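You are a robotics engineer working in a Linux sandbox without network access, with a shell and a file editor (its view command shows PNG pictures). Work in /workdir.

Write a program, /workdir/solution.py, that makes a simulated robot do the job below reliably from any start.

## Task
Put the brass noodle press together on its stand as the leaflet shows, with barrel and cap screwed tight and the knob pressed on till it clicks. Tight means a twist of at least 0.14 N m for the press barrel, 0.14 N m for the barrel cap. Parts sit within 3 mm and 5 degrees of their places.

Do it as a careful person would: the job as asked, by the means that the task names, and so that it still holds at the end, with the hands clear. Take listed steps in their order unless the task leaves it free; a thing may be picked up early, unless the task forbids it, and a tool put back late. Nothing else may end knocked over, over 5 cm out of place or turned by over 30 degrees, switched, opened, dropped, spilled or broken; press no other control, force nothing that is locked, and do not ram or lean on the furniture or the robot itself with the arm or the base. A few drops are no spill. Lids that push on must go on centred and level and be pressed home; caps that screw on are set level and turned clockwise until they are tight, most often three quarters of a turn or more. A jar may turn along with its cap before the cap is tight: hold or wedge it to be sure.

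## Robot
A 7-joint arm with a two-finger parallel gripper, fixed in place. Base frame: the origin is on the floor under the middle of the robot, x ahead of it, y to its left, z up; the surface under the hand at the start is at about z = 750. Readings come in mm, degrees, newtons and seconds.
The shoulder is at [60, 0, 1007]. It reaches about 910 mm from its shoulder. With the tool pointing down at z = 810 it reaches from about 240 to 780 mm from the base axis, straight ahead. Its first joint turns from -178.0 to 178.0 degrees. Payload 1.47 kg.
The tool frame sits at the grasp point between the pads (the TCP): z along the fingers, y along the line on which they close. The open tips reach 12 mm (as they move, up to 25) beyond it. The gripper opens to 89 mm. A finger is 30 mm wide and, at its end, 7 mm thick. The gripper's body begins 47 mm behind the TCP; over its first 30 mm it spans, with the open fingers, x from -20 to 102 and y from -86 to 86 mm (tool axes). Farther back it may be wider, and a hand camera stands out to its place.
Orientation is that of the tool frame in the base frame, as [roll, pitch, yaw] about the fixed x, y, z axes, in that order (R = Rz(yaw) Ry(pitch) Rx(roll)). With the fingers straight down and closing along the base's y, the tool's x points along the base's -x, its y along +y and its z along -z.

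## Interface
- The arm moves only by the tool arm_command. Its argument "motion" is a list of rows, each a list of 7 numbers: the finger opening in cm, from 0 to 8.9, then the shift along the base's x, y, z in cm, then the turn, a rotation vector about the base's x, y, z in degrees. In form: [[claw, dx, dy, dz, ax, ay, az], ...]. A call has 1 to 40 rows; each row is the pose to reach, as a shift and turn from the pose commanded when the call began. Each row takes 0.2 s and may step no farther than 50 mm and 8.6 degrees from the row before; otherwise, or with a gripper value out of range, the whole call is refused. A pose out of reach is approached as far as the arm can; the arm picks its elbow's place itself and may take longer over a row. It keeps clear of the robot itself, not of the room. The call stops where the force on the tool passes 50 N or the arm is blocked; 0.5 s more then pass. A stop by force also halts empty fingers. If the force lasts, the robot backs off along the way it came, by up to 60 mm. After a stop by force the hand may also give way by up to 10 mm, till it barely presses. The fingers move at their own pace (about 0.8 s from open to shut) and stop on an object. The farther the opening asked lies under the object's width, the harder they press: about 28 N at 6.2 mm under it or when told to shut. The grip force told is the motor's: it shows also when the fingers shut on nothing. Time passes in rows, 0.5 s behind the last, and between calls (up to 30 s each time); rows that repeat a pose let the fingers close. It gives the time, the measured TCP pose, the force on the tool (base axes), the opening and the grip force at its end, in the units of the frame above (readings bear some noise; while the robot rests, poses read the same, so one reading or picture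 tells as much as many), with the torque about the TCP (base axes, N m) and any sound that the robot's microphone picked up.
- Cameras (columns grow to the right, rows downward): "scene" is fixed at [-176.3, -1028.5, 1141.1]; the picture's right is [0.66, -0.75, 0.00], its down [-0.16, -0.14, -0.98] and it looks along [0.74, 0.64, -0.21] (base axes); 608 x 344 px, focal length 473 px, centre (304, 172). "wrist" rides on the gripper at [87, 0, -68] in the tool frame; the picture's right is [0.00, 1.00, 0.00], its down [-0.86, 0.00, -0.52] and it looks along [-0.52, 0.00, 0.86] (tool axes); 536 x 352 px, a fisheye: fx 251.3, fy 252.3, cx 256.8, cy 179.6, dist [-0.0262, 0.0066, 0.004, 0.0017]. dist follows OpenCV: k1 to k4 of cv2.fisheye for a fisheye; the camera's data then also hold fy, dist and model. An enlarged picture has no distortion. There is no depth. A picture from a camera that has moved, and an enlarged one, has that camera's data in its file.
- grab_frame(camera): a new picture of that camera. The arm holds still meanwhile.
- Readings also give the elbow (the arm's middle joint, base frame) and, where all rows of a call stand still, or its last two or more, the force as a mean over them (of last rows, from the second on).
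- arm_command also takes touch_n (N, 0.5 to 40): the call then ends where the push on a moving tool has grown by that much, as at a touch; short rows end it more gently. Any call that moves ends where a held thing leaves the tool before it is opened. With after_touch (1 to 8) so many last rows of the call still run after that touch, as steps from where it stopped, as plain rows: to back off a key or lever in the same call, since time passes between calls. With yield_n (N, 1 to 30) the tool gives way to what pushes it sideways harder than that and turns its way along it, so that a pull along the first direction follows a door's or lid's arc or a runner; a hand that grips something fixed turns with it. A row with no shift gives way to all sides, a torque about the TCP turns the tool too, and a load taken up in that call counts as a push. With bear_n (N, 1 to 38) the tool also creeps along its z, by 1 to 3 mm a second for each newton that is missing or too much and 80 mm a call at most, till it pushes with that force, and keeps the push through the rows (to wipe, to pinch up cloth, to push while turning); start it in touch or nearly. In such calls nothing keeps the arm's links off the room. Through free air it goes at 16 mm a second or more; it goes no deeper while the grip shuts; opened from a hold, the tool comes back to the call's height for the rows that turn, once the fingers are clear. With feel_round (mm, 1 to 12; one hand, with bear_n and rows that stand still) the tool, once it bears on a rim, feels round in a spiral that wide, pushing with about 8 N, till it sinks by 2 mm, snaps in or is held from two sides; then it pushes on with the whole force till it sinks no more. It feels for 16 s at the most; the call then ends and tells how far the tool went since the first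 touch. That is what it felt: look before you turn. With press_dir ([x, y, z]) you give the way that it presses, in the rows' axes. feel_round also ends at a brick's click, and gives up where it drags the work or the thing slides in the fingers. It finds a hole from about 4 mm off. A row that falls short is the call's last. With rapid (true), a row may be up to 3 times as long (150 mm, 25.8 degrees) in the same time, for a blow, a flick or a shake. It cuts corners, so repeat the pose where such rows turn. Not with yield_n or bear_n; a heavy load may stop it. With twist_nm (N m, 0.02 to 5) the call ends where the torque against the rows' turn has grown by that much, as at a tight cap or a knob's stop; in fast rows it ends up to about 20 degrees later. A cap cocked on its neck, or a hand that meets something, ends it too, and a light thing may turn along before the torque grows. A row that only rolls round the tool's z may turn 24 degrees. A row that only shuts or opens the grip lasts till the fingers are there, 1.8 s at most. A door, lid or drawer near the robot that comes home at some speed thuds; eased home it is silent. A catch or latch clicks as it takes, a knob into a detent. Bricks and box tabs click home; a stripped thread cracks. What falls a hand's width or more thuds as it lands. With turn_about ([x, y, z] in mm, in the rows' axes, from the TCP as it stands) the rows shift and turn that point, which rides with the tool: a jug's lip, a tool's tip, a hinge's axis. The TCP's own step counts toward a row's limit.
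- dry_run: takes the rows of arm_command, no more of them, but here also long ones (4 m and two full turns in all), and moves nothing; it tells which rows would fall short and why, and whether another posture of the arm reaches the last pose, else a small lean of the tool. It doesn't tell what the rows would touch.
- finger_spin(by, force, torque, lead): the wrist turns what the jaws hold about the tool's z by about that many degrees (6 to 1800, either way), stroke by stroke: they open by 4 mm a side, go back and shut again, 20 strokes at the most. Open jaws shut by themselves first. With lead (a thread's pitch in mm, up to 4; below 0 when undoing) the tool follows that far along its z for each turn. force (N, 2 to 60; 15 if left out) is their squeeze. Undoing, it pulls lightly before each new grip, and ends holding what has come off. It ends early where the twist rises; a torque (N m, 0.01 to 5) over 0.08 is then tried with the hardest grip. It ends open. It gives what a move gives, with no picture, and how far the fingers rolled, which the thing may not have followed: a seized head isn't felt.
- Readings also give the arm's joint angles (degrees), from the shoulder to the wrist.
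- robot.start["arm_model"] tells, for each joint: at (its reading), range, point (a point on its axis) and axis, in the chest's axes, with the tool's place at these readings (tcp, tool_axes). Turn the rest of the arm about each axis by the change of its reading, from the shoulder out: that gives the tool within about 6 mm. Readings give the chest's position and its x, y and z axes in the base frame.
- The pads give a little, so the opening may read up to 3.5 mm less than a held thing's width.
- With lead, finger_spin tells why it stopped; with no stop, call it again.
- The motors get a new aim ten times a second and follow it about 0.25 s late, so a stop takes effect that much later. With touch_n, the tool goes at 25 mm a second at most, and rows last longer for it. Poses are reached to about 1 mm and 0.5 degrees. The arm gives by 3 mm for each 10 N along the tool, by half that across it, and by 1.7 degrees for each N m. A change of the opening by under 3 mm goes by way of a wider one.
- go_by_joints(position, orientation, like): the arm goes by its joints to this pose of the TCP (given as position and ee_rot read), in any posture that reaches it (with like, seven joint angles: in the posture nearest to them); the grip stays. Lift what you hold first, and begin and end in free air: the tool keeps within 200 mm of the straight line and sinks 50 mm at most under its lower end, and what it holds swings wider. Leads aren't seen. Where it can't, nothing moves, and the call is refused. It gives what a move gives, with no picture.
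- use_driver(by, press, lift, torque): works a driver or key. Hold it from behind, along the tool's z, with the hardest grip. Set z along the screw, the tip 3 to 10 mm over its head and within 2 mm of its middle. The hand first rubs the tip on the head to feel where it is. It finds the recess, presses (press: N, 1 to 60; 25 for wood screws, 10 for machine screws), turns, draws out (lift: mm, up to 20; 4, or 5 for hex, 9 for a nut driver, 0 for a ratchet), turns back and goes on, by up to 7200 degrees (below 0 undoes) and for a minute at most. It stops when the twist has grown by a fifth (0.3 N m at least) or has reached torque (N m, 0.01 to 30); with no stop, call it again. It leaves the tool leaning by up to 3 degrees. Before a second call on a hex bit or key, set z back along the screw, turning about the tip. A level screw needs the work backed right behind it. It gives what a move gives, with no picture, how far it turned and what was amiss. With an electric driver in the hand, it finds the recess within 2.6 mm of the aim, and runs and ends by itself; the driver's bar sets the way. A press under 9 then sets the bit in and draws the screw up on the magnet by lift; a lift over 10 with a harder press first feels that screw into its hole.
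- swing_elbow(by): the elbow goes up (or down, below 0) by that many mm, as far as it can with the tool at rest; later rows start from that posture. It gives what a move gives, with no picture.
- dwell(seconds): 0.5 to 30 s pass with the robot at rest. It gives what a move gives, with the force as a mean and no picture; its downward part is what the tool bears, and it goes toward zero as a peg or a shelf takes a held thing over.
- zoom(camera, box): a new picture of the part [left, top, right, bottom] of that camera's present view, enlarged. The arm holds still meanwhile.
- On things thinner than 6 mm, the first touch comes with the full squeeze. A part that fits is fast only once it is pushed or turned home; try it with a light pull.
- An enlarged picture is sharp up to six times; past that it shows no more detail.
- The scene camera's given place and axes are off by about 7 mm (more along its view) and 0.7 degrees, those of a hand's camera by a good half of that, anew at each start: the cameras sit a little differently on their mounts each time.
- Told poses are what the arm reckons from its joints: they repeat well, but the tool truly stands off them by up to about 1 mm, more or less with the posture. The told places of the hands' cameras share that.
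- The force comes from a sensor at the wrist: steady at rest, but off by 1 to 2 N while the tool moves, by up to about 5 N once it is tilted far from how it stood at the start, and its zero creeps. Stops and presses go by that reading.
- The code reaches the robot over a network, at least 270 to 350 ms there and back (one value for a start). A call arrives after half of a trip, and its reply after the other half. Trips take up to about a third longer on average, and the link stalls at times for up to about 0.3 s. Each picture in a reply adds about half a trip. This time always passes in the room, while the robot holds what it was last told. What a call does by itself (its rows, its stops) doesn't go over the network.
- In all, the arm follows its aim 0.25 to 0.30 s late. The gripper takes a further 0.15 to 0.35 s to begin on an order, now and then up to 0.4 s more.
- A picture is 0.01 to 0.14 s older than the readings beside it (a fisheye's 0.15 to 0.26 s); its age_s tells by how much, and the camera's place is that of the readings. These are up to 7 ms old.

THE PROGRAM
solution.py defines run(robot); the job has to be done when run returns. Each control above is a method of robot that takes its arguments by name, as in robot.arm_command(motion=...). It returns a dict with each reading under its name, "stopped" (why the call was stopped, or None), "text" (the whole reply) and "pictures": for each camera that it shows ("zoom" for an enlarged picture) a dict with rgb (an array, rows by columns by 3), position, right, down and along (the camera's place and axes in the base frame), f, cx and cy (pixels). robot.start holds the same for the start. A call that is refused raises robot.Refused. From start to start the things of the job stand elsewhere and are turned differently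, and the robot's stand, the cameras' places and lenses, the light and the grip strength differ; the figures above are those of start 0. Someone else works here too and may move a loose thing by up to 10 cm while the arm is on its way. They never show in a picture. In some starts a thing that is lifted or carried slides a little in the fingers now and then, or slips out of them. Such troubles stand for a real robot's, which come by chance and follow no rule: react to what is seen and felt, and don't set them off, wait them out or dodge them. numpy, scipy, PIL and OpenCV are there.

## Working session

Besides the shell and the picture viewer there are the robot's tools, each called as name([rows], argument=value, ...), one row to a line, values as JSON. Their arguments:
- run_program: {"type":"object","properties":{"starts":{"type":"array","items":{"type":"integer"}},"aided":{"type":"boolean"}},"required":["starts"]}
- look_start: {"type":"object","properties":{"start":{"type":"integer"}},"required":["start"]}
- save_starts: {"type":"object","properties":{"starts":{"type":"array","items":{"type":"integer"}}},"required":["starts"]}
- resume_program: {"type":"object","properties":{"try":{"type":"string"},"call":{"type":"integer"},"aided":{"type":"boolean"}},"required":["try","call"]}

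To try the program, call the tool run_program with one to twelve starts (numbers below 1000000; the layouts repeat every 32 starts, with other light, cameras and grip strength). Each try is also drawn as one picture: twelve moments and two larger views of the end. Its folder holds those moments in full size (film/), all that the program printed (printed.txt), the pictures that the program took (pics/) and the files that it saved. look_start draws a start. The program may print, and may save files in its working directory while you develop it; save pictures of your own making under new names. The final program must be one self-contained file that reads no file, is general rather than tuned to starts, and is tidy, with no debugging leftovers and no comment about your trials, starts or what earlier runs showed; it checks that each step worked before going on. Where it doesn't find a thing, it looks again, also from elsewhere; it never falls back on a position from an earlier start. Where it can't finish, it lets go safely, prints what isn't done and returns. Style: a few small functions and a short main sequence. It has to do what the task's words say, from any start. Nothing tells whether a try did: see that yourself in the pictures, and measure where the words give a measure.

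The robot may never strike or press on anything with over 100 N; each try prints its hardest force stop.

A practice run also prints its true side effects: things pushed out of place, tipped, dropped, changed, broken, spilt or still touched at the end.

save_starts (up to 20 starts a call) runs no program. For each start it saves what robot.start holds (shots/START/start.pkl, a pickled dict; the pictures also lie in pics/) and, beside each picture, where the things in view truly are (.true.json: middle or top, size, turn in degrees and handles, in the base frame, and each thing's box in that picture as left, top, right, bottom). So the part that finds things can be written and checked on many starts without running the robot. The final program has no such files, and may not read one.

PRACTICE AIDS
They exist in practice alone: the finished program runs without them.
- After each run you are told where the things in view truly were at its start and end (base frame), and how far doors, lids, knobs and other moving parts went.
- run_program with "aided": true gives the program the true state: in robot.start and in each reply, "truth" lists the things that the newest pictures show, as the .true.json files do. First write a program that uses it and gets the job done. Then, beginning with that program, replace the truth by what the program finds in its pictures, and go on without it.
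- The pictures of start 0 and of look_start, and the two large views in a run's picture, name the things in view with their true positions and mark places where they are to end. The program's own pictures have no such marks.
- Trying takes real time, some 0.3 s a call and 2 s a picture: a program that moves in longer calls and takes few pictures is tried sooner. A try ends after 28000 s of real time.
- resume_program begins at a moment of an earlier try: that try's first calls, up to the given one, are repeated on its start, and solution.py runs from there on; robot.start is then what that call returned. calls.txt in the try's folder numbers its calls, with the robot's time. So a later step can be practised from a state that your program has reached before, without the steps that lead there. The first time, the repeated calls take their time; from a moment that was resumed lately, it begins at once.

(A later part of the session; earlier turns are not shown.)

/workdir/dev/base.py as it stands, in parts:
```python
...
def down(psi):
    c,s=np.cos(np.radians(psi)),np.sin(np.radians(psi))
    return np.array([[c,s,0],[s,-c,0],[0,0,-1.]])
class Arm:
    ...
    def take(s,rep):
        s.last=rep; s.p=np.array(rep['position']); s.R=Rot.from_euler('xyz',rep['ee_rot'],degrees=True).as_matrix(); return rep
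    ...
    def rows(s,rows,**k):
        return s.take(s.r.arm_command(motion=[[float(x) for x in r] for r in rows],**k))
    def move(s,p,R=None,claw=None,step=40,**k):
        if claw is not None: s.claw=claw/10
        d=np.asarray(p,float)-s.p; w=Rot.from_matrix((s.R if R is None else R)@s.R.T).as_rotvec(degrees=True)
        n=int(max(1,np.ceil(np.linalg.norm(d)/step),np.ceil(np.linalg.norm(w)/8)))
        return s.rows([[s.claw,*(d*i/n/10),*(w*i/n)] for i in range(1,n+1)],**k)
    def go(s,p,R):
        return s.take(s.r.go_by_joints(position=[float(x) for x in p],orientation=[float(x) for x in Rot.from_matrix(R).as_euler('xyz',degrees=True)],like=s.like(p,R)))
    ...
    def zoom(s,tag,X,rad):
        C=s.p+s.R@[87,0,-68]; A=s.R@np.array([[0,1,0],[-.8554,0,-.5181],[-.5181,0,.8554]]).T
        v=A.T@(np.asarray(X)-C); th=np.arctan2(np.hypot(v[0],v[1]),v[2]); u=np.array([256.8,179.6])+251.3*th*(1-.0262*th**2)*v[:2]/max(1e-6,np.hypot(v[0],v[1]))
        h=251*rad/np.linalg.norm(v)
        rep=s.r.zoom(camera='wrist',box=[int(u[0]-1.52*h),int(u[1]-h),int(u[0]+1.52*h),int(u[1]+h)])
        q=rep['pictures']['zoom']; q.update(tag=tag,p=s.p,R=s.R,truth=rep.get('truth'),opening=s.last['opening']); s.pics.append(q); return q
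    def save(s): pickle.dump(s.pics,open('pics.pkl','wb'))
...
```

```bash
cd /workdir; d=$(ls -d runs/*|tail -1); echo $d; head -38 $d/printed.txt | sed 's/ J \[[^]]*\]//' | cut -c1-300; python3 - $d <<'EOF'
import pickle,numpy as np,sys
from PIL import Image
P=pickle.load(open(sys.argv[1]+'/pics.pkl','rb'))
Z=[q for q in P if 'dist' not in q]
sel=Z[7:]+[Z[0],Z[3],Z[5],Z[6]]
M=Image.new('RGB',(536*4,536*3))
for k,q in enumerate(sel): M.paste(Image.fromarray(q['rgb']),((k%4)*536,(k//4)*536))
M.resize((1600,1200)).save('pics/m.png')
EOF
```

```text
runs/004_start0
go 4.0 [480.2, 199.5, 899.5] [179.9, 0.0, 19.9] F [-0.4, -0.3, -0.3] M [0.04, -0.06, -0.01] o 88.8 0.0 None
zero 5.1 [480.2, 199.8, 899.6] [179.9, 0.0, 20.0] F [-0.6, -0.2, -0.2] M [0.03, -0.1, -0.01] o 88.8 0.0 None
zero 6.1 [480.2, 199.8, 899.6] [179.9, 0.0, 20.0] F [-0.4, -0.1, -0.2] M [0.01, -0.06, -0.01] o 88.8 0.1 None
zero 7.2 [480.2, 199.8, 899.6] [179.9, 0.0, 20.0] F [-0.2, -0.1, -0.1] M [0.02, -0.04, -0.01] o 88.8 0.1 None
+.3x 8.3 [480.2, 199.8, 899.6] [179.9, 0.0, 20.0] F [-0.5, 0.2, -0.1] M [-0.04, -0.08, -0.01] o 88.8 0.0 None
+.3x 9.4 [480.2, 199.8, 899.6] [179.9, 0.0, 20.0] F [-0.4, -0.1, 0.0] M [0.02, -0.07, -0.01] o 88.8 0.1 None
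+.3x 10.5 [480.8, 200.4, 899.9] [179.9, 0.0, 20.0] F [0.2, -0.2, 0.0] M [0.03, 0.02, -0.01] o 88.8 0.0 None
+.3x 11.5 [480.9, 200.3, 899.9] [179.9, 0.0, 20.0] F [0.0, -0.1, 0.0] M [0.0, 0.0, -0.01] o 88.8 0.1 None
+.3x 12.6 [480.9, 200.3, 899.9] [179.9, 0.0, 20.0] F [0.0, -0.3, 0.3] M [0.05, 0.0, -0.01] o 88.8 0.0 None
+.3x 13.7 [481.6, 199.3, 899.9] [179.9, 0.0, 20.0] F [0.0, 0.0, -0.1] M [0.0, 0.0, -0.01] o 88.8 0.2 None
z+-20 14.8 [481.4, 199.9, 920.0] [179.9, 0.0, 20.0] F [-0.8, -0.1, -0.4] M [0.02, -0.12, -0.01] o 88.8 0.1 None
z+-20 15.8 [481.9, 199.6, 900.4] [179.9, 0.0, 20.0] F [-0.2, -0.1, 0.2] M [0.0, -0.03, -0.01] o 88.8 0.1 None
z+-20 16.9 [481.5, 199.6, 920.0] [179.9, 0.0, 20.0] F [-0.3, 0.0, -0.3] M [-0.01, -0.06, -0.01] o 88.8 0.1 None
z+-20 18.0 [481.6, 199.7, 900.0] [179.9, 0.1, 20.0] F [-0.3, -0.2, -0.2] M [0.05, -0.04, -0.01] o 88.8 0.0 None
touch 89 27.7 [480.5, 199.9, 762.4] [180.0, -0.1, 20.0] F [-0.6, -0.1, 0.5] M [0.01, -0.12, 0.0] o 88.8 0.5 stopped in row 25: the force on the tool changed by as much as was asked; the commanded pose now lies on the row's line, as far along as the tool got
touch 75 36.7 [480.2, 200.0, 767.7] [180.0, 0.0, 20.0] F [-0.3, 0.2, 0.3] M [-0.02, -0.03, -0.01] o 74.8 0.7 stopped in row 20: the force on the tool changed by as much as was asked; the commanded pose now lies on the row's line, as far along as the tool got
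touch 60 44.8 [480.4, 200.1, 771.2] [180.0, 0.0, 20.0] F [-0.3, -0.4, 0.5] M [0.05, -0.05, 0.0] o 60.0 0.1 stopped in row 16: the force on the tool changed by as much as was asked; the commanded pose now lies on the row's line, as far along as the tool got
touch 45 52.5 [479.8, 200.4, 774.0] [180.0, 0.0, 20.0] F [-0.6, 0.2, 0.6] M [-0.05, -0.07, -0.01] o 45.2 0.0 stopped in row 14: the force on the tool changed by as much as was asked; the commanded pose now lies on the row's line, as far along as the tool got
touch 30 59.9 [480.2, 199.7, 775.2] [180.0, 0.0, 20.0] F [-0.3, 0.3, -0.1] M [-0.05, -0.05, -0.01] o 30.0 0.0 stopped in row 12: the force on the tool changed by as much as was asked; the commanded pose now lies on the row's line, as far along as the tool got
touch 15 67.2 [480.0, 199.8, 775.4] [180.0, 0.0, 20.0] F [-0.5, 0.1, 0.2] M [-0.03, -0.06, -0.01] o 14.8 0.1 stopped in row 12: the force on the tool changed by as much as was asked; the commanded pose now lies on the row's line, as far along as the tool got
touch 0 74.7 [480.2, 200.0, 774.8] [180.0, 0.1, 20.0] F [-0.6, -0.5, -0.1] M [0.06, -0.08, -0.01] o 0.0 22.0 stopped in row 12: the force on the tool changed by as much as was asked; the commanded pose now lies on the row's line, as far along as the tool got
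time_s: 74.7
position: [480.2, 200.0, 774.8]
ee_rot: [180.0, 0.1, 20.0]
ft_force: [-0.6, -0.5, -0.1]
moment: [0.06, -0.08, -0.01]
opening: 0.0
gripper_force: 22.0
joint angles: [24.1, 18.0, 1.3, 129.6, -0.8, 32.4, 6.0]
elbow: [187.9, 59.0, 1268.9]
joints allow a turn about the tool's z of: [210.0, -220.0]
chest position: [0.1, 0.0, 1007.0]
chest axes: [[1.0, 0.0, 0.0], [0.0, 1.0, 0.0], [0.0, 0.0, 1.0]]
stopped in row 12: the force on the tool changed by as much as was asked; the commanded pose now lies on the row's line, as far along as the tool got
zero 75.8 [480.3, 200.0, 774.8] [180.0, 0.1, 20.0] F [-0.3, -0.4, -0.3] M [0.05, -0.05, -0.01] o 0.0 23.2 None
up10 76.8 [479.7, 199.9, 784.8] [180.0, 0.0, 20.0] F [0.0, -0.2, 0.1] M [0.03, -0.01, 0.0] o 0.0 21.6 None
plunger 84.1 [578.5, 219.8, 908.2] [179.9, 35.1, 109.8] F [-0.7, 0.2, -0.8] M [-0.15, -0.15, 0.03] o 88.8 0.0 None
plunger 89.7 [598.0, 168.3, 928.7] [179.8, 35.0, 109.7] F [-1.0, 0.5, -0.2] M [-0.15, -0.16, 0.05] o 88.8 0.0 None
```

View /workdir/pics/m.png

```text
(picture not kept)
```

```bash
cd /workdir; ls . dev runs
cat > dev/fit0.py <<'EOF'
import pickle,numpy as np,cv2
from scipy.spatial.transform import Rotation as Rot
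from scipy.optimize import least_squares
def unit(v): return v/np.linalg.norm(v,axis=-1,keepdims=True)
class View:
    def __init__(s,q):
        s.q=q; s.C0=np.array(q['position'],float); A=np.array([q['right'],q['down'],q['along']],float); u,_,vt=np.linalg.svd(A); s.A0=u@vt
        s.f=q['f']; s.c=np.array([q['cx'],q['cy']]); s.img=cv2.GaussianBlur(np.log(q['rgb'].astype(np.float32)+12),(0,0),.7); s.set(np.zeros(9))
    def set(s,h):
        s.C=s.C0+h[:3]@s.A0; s.A=Rot.from_rotvec(h[3:6]/200).as_matrix()@s.A0; s.ff=s.f*(1+h[6]/100); s.cc=s.c+h[7:9]
    def proj(s,X):
        v=(X-s.C)@s.A.T; return s.cc+s.ff*v[...,:2]/v[...,2:]
def solid(polys):
    g=np.zeros((640,400),np.uint8)
    for p in polys: cv2.fillPoly(g,[np.round((np.array(p)+[0,2])*5).astype(np.int32)],1)
    return cv2.erode(g,np.ones((3,3),np.uint8))
def visible(g,P,C):
    d=unit(C-P); t=np.r_[np.arange(.8,10,.6),np.arange(10,150,1.5)]
    Q=P[:,None]+t[None,:,None]*d[:,None]
    r=np.minimum(np.hypot(Q[...,0],Q[...,1])*5,399).round().astype(int); z=np.clip((Q[...,2]+2)*5,0,639).round().astype(int)
    return ~g[z,r].any(1)
EOF
python3 - <<'EOF'
import sys; sys.path.insert(0,'dev')
from fit0 import *
P=[q for d in ('003','004') for q in pickle.load(open(f'runs/{d}_start0/pics.pkl','rb')) if 'dist' not in q and q['tag']!='fingers']
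V=[View(q) for q in P]
# hand-eye from the die's centre hole (point feature) + stand ring
for i,q in enumerate(P): print(i,q['tag'],round(q['f']),end=' | ')
EOF
```

```text
.:
dev
mont.py
pics
runs
shots
solution.py
start0

dev:
base.py

runs:
001_start0
003_start0
004_start0
0 stand 369 | 1 seat 900 | 2 stand 366 | 3 seat 892 | 4 stand 368 | 5 seat 898 | 6 stand 367 | 7 seat 894 | 8 stand 369 | 9 seat 894 | 10 stand 621 | 11 seat 1422 | 12 barrel cap 958 | 13 barrel cap 950 | 14 barrel cap 956 | 15 noodle die 1202 | 16 noodle die 1204 | 17 noodle die 1202 | 18 press barrel 562 | 19 press barrel 559 | 20 press barrel 558 | 21 wooden knob 1146 | 22 wooden knob 1144 | 23 wooden knob 1144 | 24 plunger 505 | 25 plunger 499 | 26 plunger 504 | 27 plunger 930 | 28 plunger 2000 | 29 wooden knob 2000 | 30 press barrel 1052 | 31 noodle die 2000 | 32 barrel cap 1961 | 33 press stand 1047 | 34 press stand 1931 | 
```

```bash
cd /workdir; cat >> dev/fit0.py <<'EOF'
def contour(polys,g,C,step=1.5):
    """occluding contour samples: (ia, ib, t, angle, is_circle)"""
    out=[]; off=0; rho=np.hypot(C[0],C[1]); ph=np.arctan2(C[1],C[0])
    for p in polys:
        p=np.array(p,float); n=len(p); e=np.roll(p,-1,0)-p; nr=unit(np.c_[e[:,1],-e[:,0]])
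        for i in range(n):
            face=lambda k,a: nr[k,0]*(rho*np.cos(a-ph)-p[i,0])+nr[k,1]*(C[2]-p[i,1])
            if p[i,0]>0.5 and e[i-1,0]*e[i,1]-e[i-1,1]*e[i,0]>0:
                a=np.arange(0,2*np.pi,step/p[i,0]); a=a[face(i-1,a)*face(i,a)<0]
                out+=[(off+i,off+i,0,x,1) for x in a]
            if abs(nr[i,0])>.2 and p[i,0]>.5:
                c=(p[i,0]-nr[i,1]/nr[i,0]*(C[2]-p[i,1]))/rho; L=np.linalg.norm(e[i])
                if abs(c)<1:
                    for s in (-1,1): out+=[(off+i,off+(i+1)%n,t/L,ph+s*np.arccos(c),0) for t in np.arange(step/2,L,step)]
        off+=n
    S=np.array(out); X,_=pts(np.vstack(polys),S)
    return S[visible(g,X,C)]
def pts(v,S):
    a,b=v[S[:,0].astype(int)],v[S[:,1].astype(int)]; q=a+(b-a)*S[:,2:3]; c,s=np.cos(S[:,3]),np.sin(S[:,3]); e=b-a
    T=np.where(S[:,4:]>0,np.c_[-s,c,0*c],np.c_[e[:,0]*c,e[:,0]*s,e[:,1]])
    return np.c_[q[:,0]*c,q[:,0]*s,q[:,1]],unit(T)
def match(v,X,T,mm):
    u=v.proj(X); t=unit(v.proj(X+.1*T)-u); n=np.c_[t[:,1],-t[:,0]]
    sc=v.ff/np.mean((X-v.C)@v.A[2]); L=max(2.5,mm*sc); k=np.arange(-L,L+.01,.5)
    G=(u[:,None]+k[None,:,None]*n[:,None]).astype(np.float32)
    I=cv2.remap(v.img,G[...,0],G[...,1],cv2.INTER_CUBIC); d=I[:,2:]-I[:,:-2]; k=k[1:-1]
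    m=d.mean(2,keepdims=True); g=np.sqrt(((d-m)**2).sum(2)*4+.5*m[...,0]**2)
    pk=(g[:,1:-1]>=g[:,:-2])&(g[:,1:-1]>g[:,2:]); sc_=g[:,1:-1]*pk*np.exp(-(k[1:-1]/L)**2); j=sc_.argmax(1)+1; i=np.arange(len(u))
    a,b,c=g[i,j-1],g[i,j],g[i,j+1]; o=k[j]+.25*(a-c)/np.minimum(a-2*b+c,-1e-6)
    ok=(sc_.max(1)>.03)&(u.min(1)>L)&(u.max(1)<535-L)
    return u+o[:,None]*n,n,ok*np.minimum(1,b/.15)/sc
PROF={
'noodle die':[[(0,0),(21.7,0),(22.5,.8),(22.5,5.2),(21.7,6),(0,6)]],
'barrel cap':[[(25.5,0),(28,0),(28.5,.5),(28.5,14.5),(28,15),(11,15),(11,22.5),(10.5,23),(8.5,23),(7.6,22),(7.6,12),(25.5,12)]],
'press barrel':[[(27.5,0),(31,0),(31.5,.5),(31.5,17.5),(31,18),(25,18),(25,94),(24,95),(22,95),(21.5,94.5),(21.5,12),(27.5,12)]],
'plunger':[[(0,0),(19,0),(20,1),(20,13),(19,14),(7,14),(7,104),(5,104),(5,116.7),(3.7,118),(0,118)]],
'wooden knob':[[(0,0),(11.5,0),(11.5,17),(20,17),(21,18),(21,27),(19,30.5),(14,33.5),(7,34.8),(0,35)]],
'press stand':[[(54,2),(72,2),(72,11.3),(71.3,12),(54.7,12),(54,11.3)],[(19,40),(33,40),(33,47.5),(32.5,48),(26.5,48),(26.5,59),(25.5,60),(23.5,60),(23,59.5),(23,57),(18.5,57),(18,56.5),(18,48),(19,48)]]}
EOF
cat > dev/fit1.py <<'EOF'
import sys; sys.path.insert(0,'dev')
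from fit0 import *
from PIL import Image
P=[q for d in ('003','004') for q in pickle.load(open(f'runs/{d}_start0/pics.pkl','rb')) if 'dist' not in q and q['tag']!='fingers']
V=[View(q) for q in P]; N=list(PROF)
name=lambda q:'press stand' if q['tag'] in('stand','seat') else q['tag']
pos={'press stand':[574,-382,750],'noodle die':[486,-195,766],'plunger':[622,100,750],'press barrel':[453,-122,758],'barrel cap':[416,-305,750],'wooden knob':[535,-60,758]}
v0={n:np.vstack(PROF[n]).astype(float) for n in N}
x0=np.r_[np.zeros(9),np.concatenate([pos[n] for n in N]),np.concatenate([v0[n].ravel() for n in N])]; x=x0.copy()
def un(x):
    o=27; vs={}
    for n in N: vs[n]=x[o:o+v0[n].size].reshape(-1,2); o+=v0[n].size
    return x[:9],dict(zip(N,x[9:27].reshape(-1,3))),vs
def polys(n,v): return np.split(v,np.cumsum([len(p) for p in PROF[n]])[:-1])
for it,(mm,free) in enumerate([(6,.01),(4,.01),(3,.3),(2.5,1),(2,1),(1.5,1),(1,1),(.7,1),(.5,1)]):
    h,ps,vs=un(x); M=[]
    for v in V:
        v.set(h); n=name(v.q); pl=polys(n,vs[n]); S=contour(pl,solid(pl),v.C-ps[n]); X,T=pts(vs[n],S); M.append((v,n,S,*match(v,X+ps[n],T,mm)))
    def res(x):
        h,ps,vs=un(x); r=[]
        for v,n,S,u,nn,w in M:
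            v.set(h); r.append(((v.proj(pts(vs[n],S)[0]+ps[n])-u)*nn).sum(1)*w)
        return np.concatenate(r)
    for k in range(3):
        r=res(x); J=np.stack([(res(x+1e-3*e)-r)*1e3 for e in np.eye(len(x))],1); w=1/(1+(r/(mm/4))**2)
        pr=np.r_[np.full(9,.01),np.tile([.01,.01,20],6),np.full(len(x)-27,.3/free**2)]
        H=np.diag(pr); o=27
        for n in N:
            for i in range(len(v0[n])-1):
                if np.linalg.norm(v0[n][i]-v0[n][i+1])<2: cs=(0,1)
                else: cs=[c for c in (0,1) if v0[n][i,c]==v0[n][i+1,c]]
                for c in cs:
                    d=np.zeros(len(x)); d[o+2*i+c]=1; d[o+2*i+2+c]=-1; H+=np.outer(d,d)*(200 if len(cs)==1 else 5)
            for i in range(len(v0[n])):
                if v0[n][i,0]==0: H[o+2*i,o+2*i]+=1e4
                if v0[n][i,1]==0: H[o+2*i+1,o+2*i+1]+=1e4
            o+=v0[n].size
        x=x-np.linalg.solve(J.T@(J*w[:,None])+H,J.T@(w*r)+H@(x-x0))
    print(mm,np.median(abs(r[r!=0])).round(3),x[:9].round(2))
h,ps,vs=un(x)
for n in N: print(n,ps[n].round(2),vs[n].round(1).tolist())
Mo=Image.new('RGB',(536*4,536*2))
for k,i in enumerate(range(27,35)):
    v,n,S,u,nn,w=M[i]; im=v.q['rgb'].copy()
    for p in v.proj(pts(vs[n],S)[0]+ps[n]): cv2.circle(im,tuple(int(round(c)) for c in p),1,(0,255,255),-1)
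    Mo.paste(Image.fromarray(im),((k%4)*536,(k//4)*536))
Mo.resize((1700,850)).save('pics/m.png')
for v,n,S,u,nn,w in M:
    r=((v.proj(pts(vs[n],S)[0]+ps[n])-u)*nn).sum(1)*w; sh=np.linalg.lstsq(nn[w>0],r[w>0],rcond=None)[0]; print(n[-5:],sh.round(2),end=' ')
EOF
time python3 dev/fit1.py
```

```text
6 0.529 [-1.04  1.75 -1.23 -0.85 -0.56 -0.2   0.56 -0.25 -0.29]
4 0.402 [-1.26  2.32 -1.1  -1.1  -0.67 -0.46  0.58 -0.21  0.18]
3 0.202 [-1.28  1.19 -0.14 -0.22 -0.68 -0.48 -0.16 -0.22 -0.17]
2.5 0.189 [-1.27  1.    0.1  -0.03 -0.68 -0.47 -0.25 -0.22 -0.16]
2 0.169 [-1.29  1.13 -0.16 -0.08 -0.7  -0.51 -0.15 -0.21 -0.07]
1.5 0.154 [-1.31  1.29 -0.48 -0.15 -0.7  -0.57 -0.07 -0.21 -0.02]
1 0.135 [-1.29  1.42 -0.76 -0.2  -0.68 -0.63 -0.03 -0.2  -0.02]
0.7 0.124 [-1.28  1.46 -0.93 -0.23 -0.66 -0.68  0.02 -0.2  -0.03]
0.5 0.118 [-1.26  1.5  -1.07 -0.25 -0.64 -0.72  0.05 -0.2  -0.02]
noodle die [ 486.85 -195.9   766.  ] [[0.0, -0.0], [21.6, -0.0], [22.4, 0.7], [22.4, 5.7], [21.5, 6.4], [0.0, 6.4]]
barrel cap [ 417.24 -305.52  750.08] [[25.5, -0.0], [28.1, -0.0], [28.6, 0.5], [28.6, 15.7], [28.1, 16.2], [11.7, 16.2], [11.7, 22.9], [11.2, 23.3], [9.0, 23.3], [8.1, 22.4], [8.1, 12.3], [25.5, 12.3]]
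press barrel [ 454.39 -122.57  758.04] [[27.0, -0.0], [31.2, 0.0], [31.8, 0.5], [31.8, 18.2], [31.3, 18.6], [24.1, 18.6], [24.1, 94.0], [23.1, 94.9], [22.4, 94.9], [21.9, 94.5], [21.9, 12.2], [27.5, 12.2]]
plunger [622.55 100.29 749.99] [[0.0, -0.0], [18.8, -0.0], [19.7, 0.9], [19.7, 14.0], [18.8, 15.0], [7.1, 15.0], [7.1, 104.0], [5.0, 104.0], [5.0, 116.2], [3.7, 117.6], [0.0, 117.6]]
wooden knob [536.38 -60.14 757.99] [[0.0, 0.0], [11.7, 0.0], [11.7, 16.8], [19.8, 16.8], [20.9, 17.7], [20.9, 27.0], [19.0, 30.2], [13.9, 33.3], [7.0, 34.8], [0.0, 35.0]]
press stand [ 574.59 -382.32  749.96] [[54.2, 2.4], [72.0, 2.4], [72.1, 12.3], [71.5, 13.1], [54.8, 13.1], [54.1, 12.4], [19.1, 38.0], [33.9, 38.0], [33.9, 45.9], [33.3, 46.5], [26.5, 46.5], [26.5, 60.3], [25.5, 60.7], [24.0, 60.7], [23.3, 59.8], [23.3, 57.0], [19.4, 57.0], [19.1, 56.4], [19.1, 46.8], [20.0, 46.9]]
stand [ 0.05 -0.16] stand [ 0.11 -0.11] stand [-0.14  0.02] stand [-0.14  0.03] stand [0.05 0.05] stand [-0.01  0.06] stand [0.01 0.08] stand [0.04 0.1 ] stand [ 0.04 -0.17] stand [ 0.06 -0.04] stand [ 0.01 -0.04] stand [ 0.01 -0.  ] l cap [-0.09 -0.21] l cap [-0.13 -0.03] l cap [-0.06 -0.01] e die [-0.    0.01] e die [ 0.01 -0.15] e die [-0.2   0.02] arrel [ 0.   -0.12] arrel [-0.01  0.01] arrel [-0.09 -0.06]  knob [ 0.02 -0.06]  knob [0.06 0.08]  knob [0.01 0.04] unger [-0.08 -0.11] unger [-0.01  0.12] unger [-0.15  0.11] unger [ 0.12 -0.13] unger [0.16 0.02]  knob [ 0.13 -0.01] arrel [ 0.07 -0.01] e die [-0.07  0.02] l cap [0.04 0.01] stand [-0.05  0.02] stand [-0.04 -0.08] 
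real	0m22.517s
user	0m25.386s
sys	0m0.347s
```

View /workdir/pics/m.png

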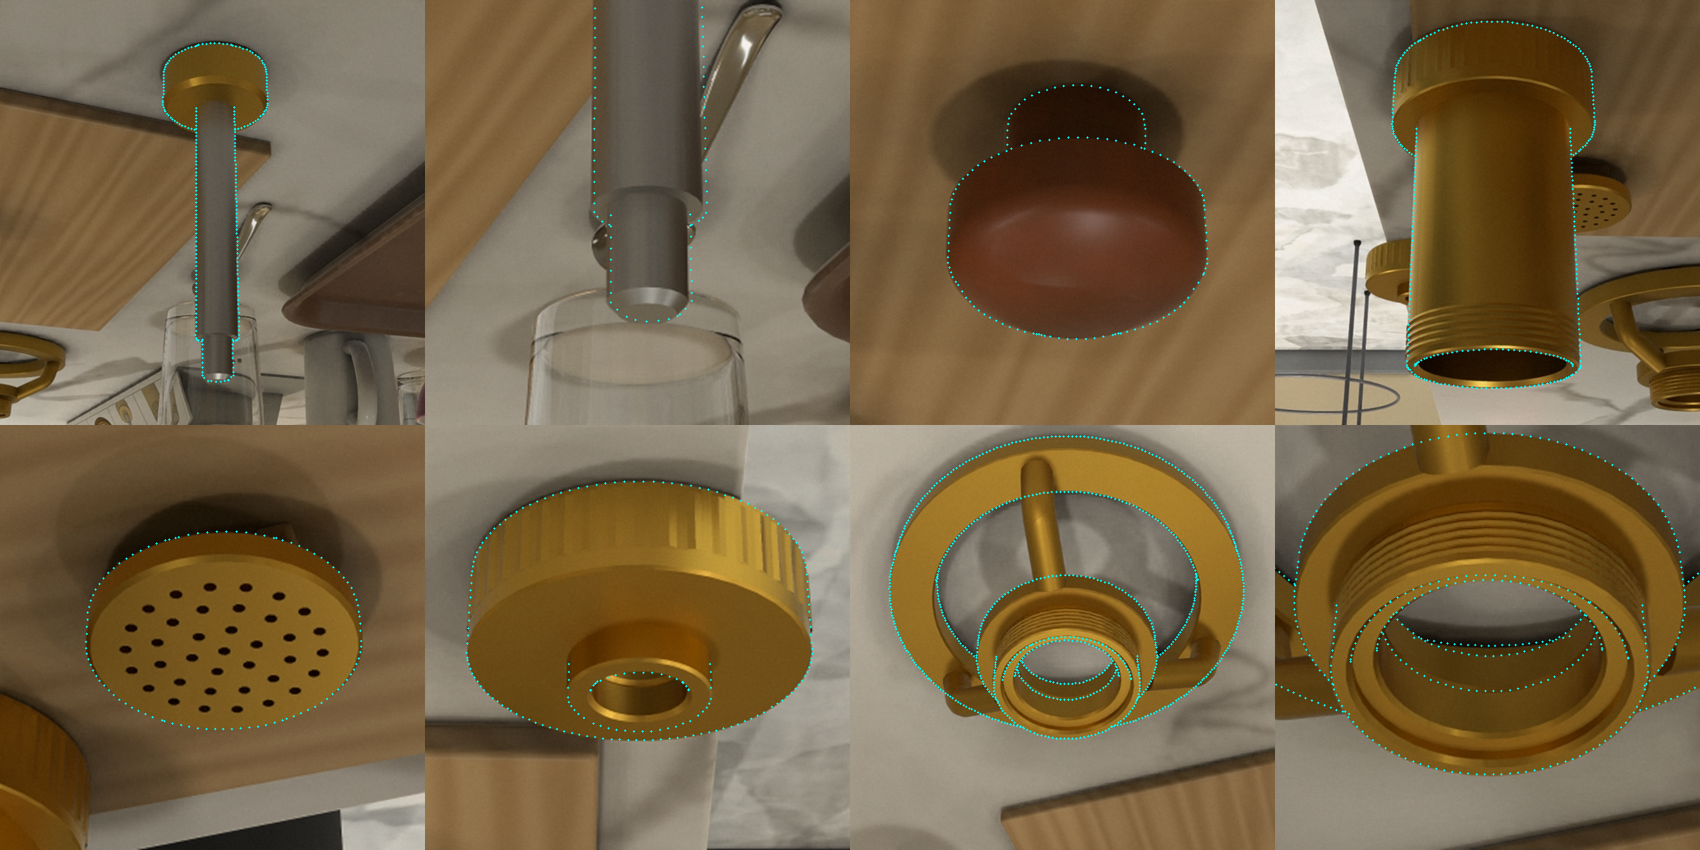

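```bash
cd /workdir; cat dev/base.py > solution.py; cat >> solution.py <<'EOF'
def tip(w): return 25.2-55+np.sqrt(55**2-(w/2-9)**2)
def run(robot):
    a=Arm(robot); T={t['name']:np.array([t['centre'][0]+.8,t['centre'][1]-.4,t['foot_top_z'][0]]) for t in robot.start['truth']}
    S=T['press stand']; R=down(-120)
    def say(tag):
        l=a.last; print(tag,l['time_s'],l['position'],l['ee_rot'],'F',l['ft_force'],'M',l['moment'],'o',l['opening'],l['gripper_force'],'j7',l['joint angles'][6],l['text'].split('chest axes')[1].split('\n')[1:])
    def truth():
        r=robot.grab_frame(camera='scene'); print('   ',[(t['name'][-6:],t['centre'],t['yaw'],t['tilt']) for t in r['truth'] if np.hypot(*(np.array(t['centre'])-S)[:2])<30])
    def hold(w): a.claw=w/10; a.rows([[a.claw,0,0,0,0,0,0]]*2)
    def carry(n,w,ztip,zdest):
        X=T[n]; a.move([*X[:2],1000],R,claw=w+16); a.move(X+[0,0,ztip+tip(w)],R,step=20); hold(0); say('grip '+n)
        a.move([*X[:2],1060],R,step=20); say('lift'); a.zoom(n,a.p+[0,0,-30],35)
        a.move([*S[:2],1060],R); z=zdest+ztip+tip(w); a.move([*S[:2],z+25],R,step=20); a.zoom(n,a.p+[0,0,-40],35)
        a.move([*S[:2],z-(85 if n=='plunger' else 45)],R,step=3,touch_n=4); say(f'touch (rim at {z:.1f})'); truth()
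    def away(w): hold(w); a.move([*S[:2],1060],R); truth()
    a.go([480,-100,1050],R)
    carry('noodle die',45,1.5,810); away(60)
    carry('press barrel',48,62,813)
    for k in range(4):
        a.take(robot.finger_spin(by=360,lead=2,torque=.2,force=25)); say('spin'); print({k:v for k,v in a.last.items() if k not in robot.start}); truth()
    away(70)
    carry('plunger',14,92,900); away(30)
    carry('barrel cap',57,4,931)
    for k in range(3):
        a.take(robot.finger_spin(by=360,lead=2,torque=.2,force=25)); say('spin'); truth()
    away(75)
    carry('wooden knob',42,12,931)
    for k in range(10):
        a.rows([[0,0,0,-.15,0,0,0]]); say('press')
        if a.last['ft_force'][2]>35: break
    away(60)
    a.save()
EOF
```

```text
(no output)
```

run_program(starts=[0], aided=true)

```text
start 0: the program ran to its end; ended at 362 s after 90 calls; force stops 0; side effects: none; picture: runs/005_start0/film.png
truly, at the start (base frame, mm): press stand middle [574.0, -382.0, 780.0], turned 170.0 degrees; noodle die middle [486.0, -195.0, 769.0], turned -92.0 degrees; plunger middle [622.0, 100.0, 809.0], turned -87.0 degrees; press barrel middle [453.0, -122.0, 805.0], turned -172.0 degrees; barrel cap middle [416.0, -305.0, 761.0], turned 32.0 degrees; wooden knob middle [535.0, -60.0, 775.0], turned -109.0 degrees; press board middle [544.0, -97.0, 758.0], turned -92.0 degrees; teaspoon middle [695.0, -70.0, 757.0], turned -84.0 degrees; tumbler middle [730.0, -205.0, 796.0], turned -90.0 degrees
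truly, at the end (base frame, mm): press stand middle [573.0, -382.0, 780.0], turned 169.0 degrees; plunger middle [574.0, -382.0, 872.0], turned -83.0 degrees; press barrel middle [573.0, -382.0, 845.0], turned -174.0 degrees; barrel cap middle [573.0, -382.0, 892.0], turned 33.0 degrees; wooden knob middle [574.0, -382.0, 935.0], turned -109.0 degrees; tumbler middle [730.0, -205.0, 796.0], turned -90.0 degrees; leaflet middle [828.0, -607.0, 883.0], turned -94.0 degrees; press board middle [544.0, -97.0, 758.0], turned -92.0 degrees; mug middle [865.0, -225.0, 797.0], turned 110.0 degrees; teaspoon middle [695.0, -70.0, 757.0], turned -84.0 degrees
73.0, -383.0, 810.0], -92.0, 0), ('lunger', [573.0, -382.0, 872.0], -83.0, 0), ('barrel', [573.0, -382.0, 845.0], -174.0, 0), ('el cap', [573.0, -382.0, 892.0], 33.0, 0)]
grip wooden knob 334.6 [535.9, -59.9, 793.5] [180.0, -0.1, -120.1] F [-0.6, 0.0, 0.2] M [-0.03, -0.09, 0.01] o 40.8 28.1 j7 108.2 []
lift 338.3 [536.4, -60.2, 1059.5] [179.9, -0.1, -120.0] F [-0.3, 0.1, -0.2] M [-0.01, -0.05, 0.0] o 40.8 27.4 j7 112.8 []
touch (rim at 966.9) 346.9 [574.9, -382.5, 964.3] [-180.0, -0.1, -119.9] F [-0.5, 0.0, 0.1] M [0.03, -0.01, 0.01] o 40.8 28.2 j7 76.0 ["stopped in row 12: the force on the tool changed by as much as was asked; the commanded pose now lies on the row's line, as far along as the tool got"]
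    [(' stand', [573.0, -382.0, 780.0], 169.0, 0), ('le die', [573.0, -383.0, 810.0], -92.0, 0), ('lunger', [573.0, -382.0, 872.0], -83.0, 0), ('barrel', [573.0, -382.0, 845.0], -174.0, 0), ('el cap', [573.0, -382.0, 892.0], 33.0, 0), ('n knob', [575.0, -383.0, 946.0], -109.0, 0)]
press 348.4 [574.9, -382.6, 964.2] [-180.0, -0.1, -119.9] F [-0.8, 0.3, 1.5] M [0.02, -0.03, 0.0] o 40.8 28.0 j7 76.0 []
press 349.5 [574.9, -382.6, 963.9] [-179.9, -0.2, -119.9] F [-1.3, 0.1, 4.3] M [0.08, -0.03, 0.0] o 40.8 27.6 j7 75.9 []
press 350.6 [574.9, -382.9, 960.1] [-180.0, -0.1, -119.9] F [-0.3, 0.3, -0.1] M [0.01, 0.0, 0.0] o 40.8 27.8 j7 75.9 []
press 351.7 [574.8, -382.6, 958.8] [-180.0, -0.1, -119.9] F [-0.9, 0.3, -0.1] M [-0.02, -0.06, 0.0] o 40.8 27.7 j7 75.9 []
press 352.7 [574.6, -382.4, 956.6] [-180.0, -0.1, -119.9] F [-0.8, 0.0, -0.2] M [0.01, -0.05, 0.0] o 40.8 27.7 j7 75.8 []
press 353.8 [574.5, -382.4, 955.8] [-180.0, -0.1, -119.9] F [-0.8, 0.2, -0.4] M [0.0, -0.05, 0.0] o 40.8 27.6 j7 75.8 []
press 354.9 [574.5, -382.5, 953.9] [-180.0, -0.1, -119.9] F [-0.8, 0.1, 0.4] M [0.01, -0.06, 0.0] o 40.8 27.8 j7 75.8 []
press 356.0 [574.4, -382.4, 953.8] [-180.0, -0.1, -119.9] F [-0.6, 0.1, 1.6] M [0.0, -0.03, 0.0] o 40.8 27.7 j7 75.8 []
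press 357.0 [574.3, -382.6, 952.7] [179.9, -0.1, -119.9] F [-1.1, 0.5, 4.1] M [0.05, 0.07, 0.0] o 40.8 27.3 j7 75.8 ['heard: snap']
press 358.1 [574.3, -382.6, 952.7] [180.0, -0.1, -119.9] F [-1.3, 0.5, 5.2] M [0.07, 0.02, -0.01] o 40.8 27.7 j7 75.8 []
    [(' stand', [573.0, -382.0, 780.0], 169.0, 0), ('le die', [573.0, -383.0, 810.0], -92.0, 0), ('lunger', [574.0, -382.0, 872.0], -83.0, 0), ('barrel', [573.0, -382.0, 845.0], -174.0, 0), ('el cap', [573.0, -382.0, 892.0], 33.0, 0), ('n knob', [574.0, -382.0, 935.0], -109.0, 0)]
```

```bash
cd /workdir; d=$(ls -d runs/*|tail -1); echo $d; head -n -12 $d/printed.txt | cut -c1-520
```

```text
runs/005_start0
grip noodle die 13.0 [486.8, -194.9, 790.5] [179.9, 0.0, -119.7] F [0.0, -0.3, 0.1] M [0.04, -0.01, -0.01] o 44.8 27.4 j7 93.7 []
lift 16.7 [486.2, -195.4, 1059.9] [-180.0, 0.0, -120.2] F [0.1, -0.1, -1.0] M [0.01, 0.0, -0.01] o 44.8 27.9 j7 95.7 []
touch (rim at 835.0) 26.0 [574.0, -382.4, 834.3] [-179.9, 0.0, -119.6] F [-0.7, 0.2, 0.4] M [0.0, -0.06, 0.0] o 44.8 27.7 j7 79.3 ["stopped in row 11: the force on the tool changed by as much as was asked; the commanded pose now lies on the row's line, as far along as the tool got"]
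    [(' stand', [574.0, -382.0, 780.0], 170.0, 0), ('le die', [573.0, -383.0, 813.0], -92.0, 0)]
    [(' stand', [574.0, -382.0, 780.0], 170.0, 0), ('le die', [573.0, -383.0, 810.0], -91.0, 0)]
grip press barrel 38.3 [453.8, -122.8, 843.1] [179.8, 0.1, -119.7] F [-0.6, 0.4, 0.1] M [-0.02, -0.03, 0.0] o 47.6 28.0 j7 102.2 []
lift 41.4 [453.5, -121.9, 1060.1] [179.8, 0.1, -120.2] F [-0.4, -0.5, -5.9] M [0.07, -0.07, 0.0] o 47.6 27.9 j7 103.5 []
touch (rim at 898.1) 50.7 [574.0, -382.3, 888.8] [-180.0, 0.0, -120.0] F [-0.2, -0.1, -5.3] M [-0.01, -0.07, -0.02] o 47.6 27.4 j7 79.7 ["stopped in row 14: the force on the tool changed by as much as was asked; the commanded pose now lies on the row's line, as far along as the tool got"]
    [(' stand', [574.0, -382.0, 780.0], 170.0, 0), ('le die', [573.0, -383.0, 810.0], -91.0, 0), ('barrel', [574.0, -382.0, 851.0], -173.0, 0)]
spin 82.7 [573.5, -382.9, 886.9] [-179.5, 0.2, -119.9] F [-0.6, 0.2, 0.1] M [-0.03, -0.1, 0.0] o 71.2 0.0 j7 76.8 ['fingers rolled: 360.0', 'strokes: 4']
{'mean force': [-0.59, 0.14, -0.12], 'fingers rolled': 360.0, 'strokes': 4}
    [(' stand', [574.0, -382.0, 780.0], 170.0, 0), ('le die', [573.0, -383.0, 810.0], -91.0, 0), ('barrel', [574.0, -382.0, 849.0], -174.0, 0)]
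spin 114.5 [573.6, -382.1, 885.0] [-179.3, 0.2, -119.7] F [-0.7, 0.2, -0.2] M [-0.04, -0.1, 0.0] o 71.2 0.0 j7 75.3 ['fingers rolled: 360.0', 'strokes: 4']
{'mean force': [-0.78, 0.25, -0.39], 'fingers rolled': 360.0, 'strokes': 4}
    [(' stand', [574.0, -382.0, 780.0], 170.0, 0), ('le die', [573.0, -383.0, 810.0], -91.0, 0), ('barrel', [574.0, -382.0, 847.0], -174.0, 0)]
spin 154.6 [573.9, -383.0, 883.7] [-179.7, -0.9, -56.9] F [-0.3, -0.1, -0.1] M [0.01, -0.06, -0.01] o 71.6 0.1 j7 16.0 ['fingers rolled: 315.0', 'strokes: 5', 'stopped: the twist at the wrist rose to the torque asked for']
{'mean force': [-0.47, 0.16, -0.1], 'fingers rolled': 315.0, 'strokes': 5}
    [(' stand', [573.0, -382.0, 780.0], 169.0, 0), ('le die', [573.0, -383.0, 810.0], -92.0, 0), ('barrel', [573.0, -382.0, 845.0], -172.0, 0)]
spin 169.2 [573.6, -383.0, 883.6] [-179.5, -0.8, -66.0] F [-0.6, -0.2, -0.3] M [0.03, -0.1, -0.01] o 72.4 0.1 j7 24.5 ['fingers rolled: 1.0', 'strokes: 2', 'stopped: the twist at the wrist rose to the torque asked for']
{'mean force': [-0.43, -0.04, -0.38], 'fingers rolled': 1.0, 'strokes': 2}
    [(' stand', [573.0, -382.0, 780.0], 169.0, 0), ('le die', [573.0, -383.0, 810.0], -92.0, 0), ('barrel', [573.0, -382.0, 845.0], -173.0, 0)]
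    [(' stand', [573.0, -382.0, 780.0], 169.0, 0), ('le die', [573.0, -383.0, 810.0], -92.0, 0), ('barrel', [573.0, -382.0, 845.0], -173.0, 0)]
grip plunger 181.9 [622.1, 99.5, 867.6] [-179.8, 0.1, -120.0] F [-0.9, 0.1, -0.2] M [0.02, -0.1, 0.0] o 13.6 27.9 j7 126.8 []
lift 184.8 [623.0, 99.4, 1059.1] [-179.9, 0.0, -120.1] F [-0.5, 0.4, -3.1] M [-0.06, -0.09, 0.0] o 13.6 27.9 j7 127.9 []
touch (rim at 1017.2) 194.3 [574.5, -382.6, 1006.3] [179.6, 0.2, -120.0] F [-0.4, 0.0, -3.6] M [0.0, -0.07, 0.01] o 13.6 28.1 j7 76.8 ["stopped in row 14: the force on the tool changed by as much as was asked; the commanded pose now lies on the row's line, as far along as the tool got"]
    [(' stand', [573.0, -382.0, 780.0], 169.0, 0), ('le die', [573.0, -383.0, 810.0], -92.0, 0), ('lunger', [575.0, -382.0, 949.0], -87.0, 1), ('barrel', [573.0, -382.0, 845.0], -173.0, 0)]
    [(' stand', [573.0, -382.0, 780.0], 169.0, 0), ('le die', [573.0, -383.0, 810.0], -92.0, 0), ('lunger', [573.0, -382.0, 872.0], -83.0, 0), ('barrel', [573.0, -382.0, 845.0], -173.0, 0)]
grip barrel cap 206.0 [417.1, -306.0, 775.4] [180.0, -0.2, -119.9] F [-0.3, 0.3, 0.1] M [-0.04, -0.06, -0.01] o 56.8 28.0 j7 69.5 []
lift 209.9 [416.7, -305.7, 1060.1] [179.6, 0.0, -119.9] F [-0.1, 0.0, -2.0] M [0.01, -0.04, 0.0] o 56.8 27.6 j7 80.0 []
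touch (rim at 956.6) 220.3 [573.8, -382.7, 912.3] [179.7, -0.2, -120.0] F [-1.8, -1.9, -1.9] M [0.0, 0.01, 0.01] o 56.4 27.8 j7 74.9 ["stopped in row 24: the force on the tool changed by as much as was asked; the commanded pose now lies on the row's line, as far along as the tool got"]
    [(' stand', [573.0, -382.0, 780.0], 169.0, 0), ('le die', [573.0, -383.0, 810.0], -92.0, 0), ('lunger', [573.0, -382.0, 872.0], -83.0, 0), ('barrel', [573.0, -382.0, 845.0], -173.0, 0), ('el cap', [573.0, -382.0, 898.0], 31.0, 0)]
spin 250.9 [573.3, -383.0, 910.2] [179.9, 0.0, -120.2] F [-0.7, 0.2, 0.0] M [-0.04, -0.12, -0.01] o 71.2 0.0 j7 75.0 ['fingers rolled: 360.0', 'strokes: 4']
    [(' stand', [573.0, -382.0, 780.0], 169.0, 0), ('le die', [573.0, -383.0, 810.0], -92.0, 0), ('lunger', [573.0, -382.0, 872.0], -83.0, 0), ('barrel', [573.0, -382.0, 845.0], -173.0, 0), ('el cap', [573.0, -382.0, 896.0], 30.0, 0)]
spin 282.6 [573.8, -382.5, 908.4] [179.7, 0.3, -120.2] F [-0.2, 0.3, -0.4] M [-0.04, -0.03, -0.01] o 71.2 0.1 j7 75.0 ['fingers rolled: 360.0', 'strokes: 4']
    [(' stand', [573.0, -382.0, 780.0], 169.0, 0), ('le die', [573.0, -383.0, 810.0], -92.0, 0), ('lunger', [573.0, -382.0, 872.0], -83.0, 0), ('barrel', [573.0, -382.0, 845.0], -173.0, 0), ('el cap', [573.0, -382.0, 894.0], 30.0, 0)]
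spin 321.5 [573.4, -382.6, 907.2] [-179.5, 0.6, -57.0] F [-0.5, 0.2, -0.6] M [-0.03, -0.07, 0.0] o 71.6 0.1 j7 15.4 ['fingers rolled: 315.0', 'strokes: 5', 'stopped: the twist at the wrist rose to the torque asked for']
    [(' stand', [573.0, -382.0, 780.0], 169.0, 0), ('le die', [573.0, -383.0, 810.0], -92.0, 0), ('lunger', [573.0, -382.0, 872.0], -83.0, 0), ('barrel', [573.0, -382.0, 845.0], -174.0, 0), ('el cap', [573.0, -382.0, 892.0], 33.0, 0)]
    [(' stand', [573.0, -382.0, 780.0], 169.0, 0), ('le die', [573.0, -383.0, 810.0], -92.0, 0), ('lunger', [573.0, -382.0, 872.0], -83.0, 0), ('barrel', [573.0, -382.0, 845.0], -174.0, 0), ('el cap', [573.0, -382.0, 892.0], 33.0, 0)]
grip wooden knob 334.6 [535.9, -59.9, 793.5] [180.0, -0.1, -120.1] F [-0.6, 0.0, 0.2] M [-0.03, -0.09, 0.01] o 40.8 28.1 j7 108.2 []
lift 338.3 [536.4, -60.2, 1059.5] [179.9, -0.1, -120.0] F [-0.3, 0.1, -0.2] M [-0.01, -0.05, 0.0] o 40.8 27.4 j7 112.8 []
touch (rim at 966.9) 346.9 [574.9, -382.5, 964.3] [-180.0, -0.1, -119.9] F [-0.5, 0.0, 0.1] M [0.03, -0.01, 0.01] o 40.8 28.2 j7 76.0 ["stopped in row 12: the force on the tool changed by as much as was asked; the commanded pose now lies on the row's line, as far along as the tool got"]
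```

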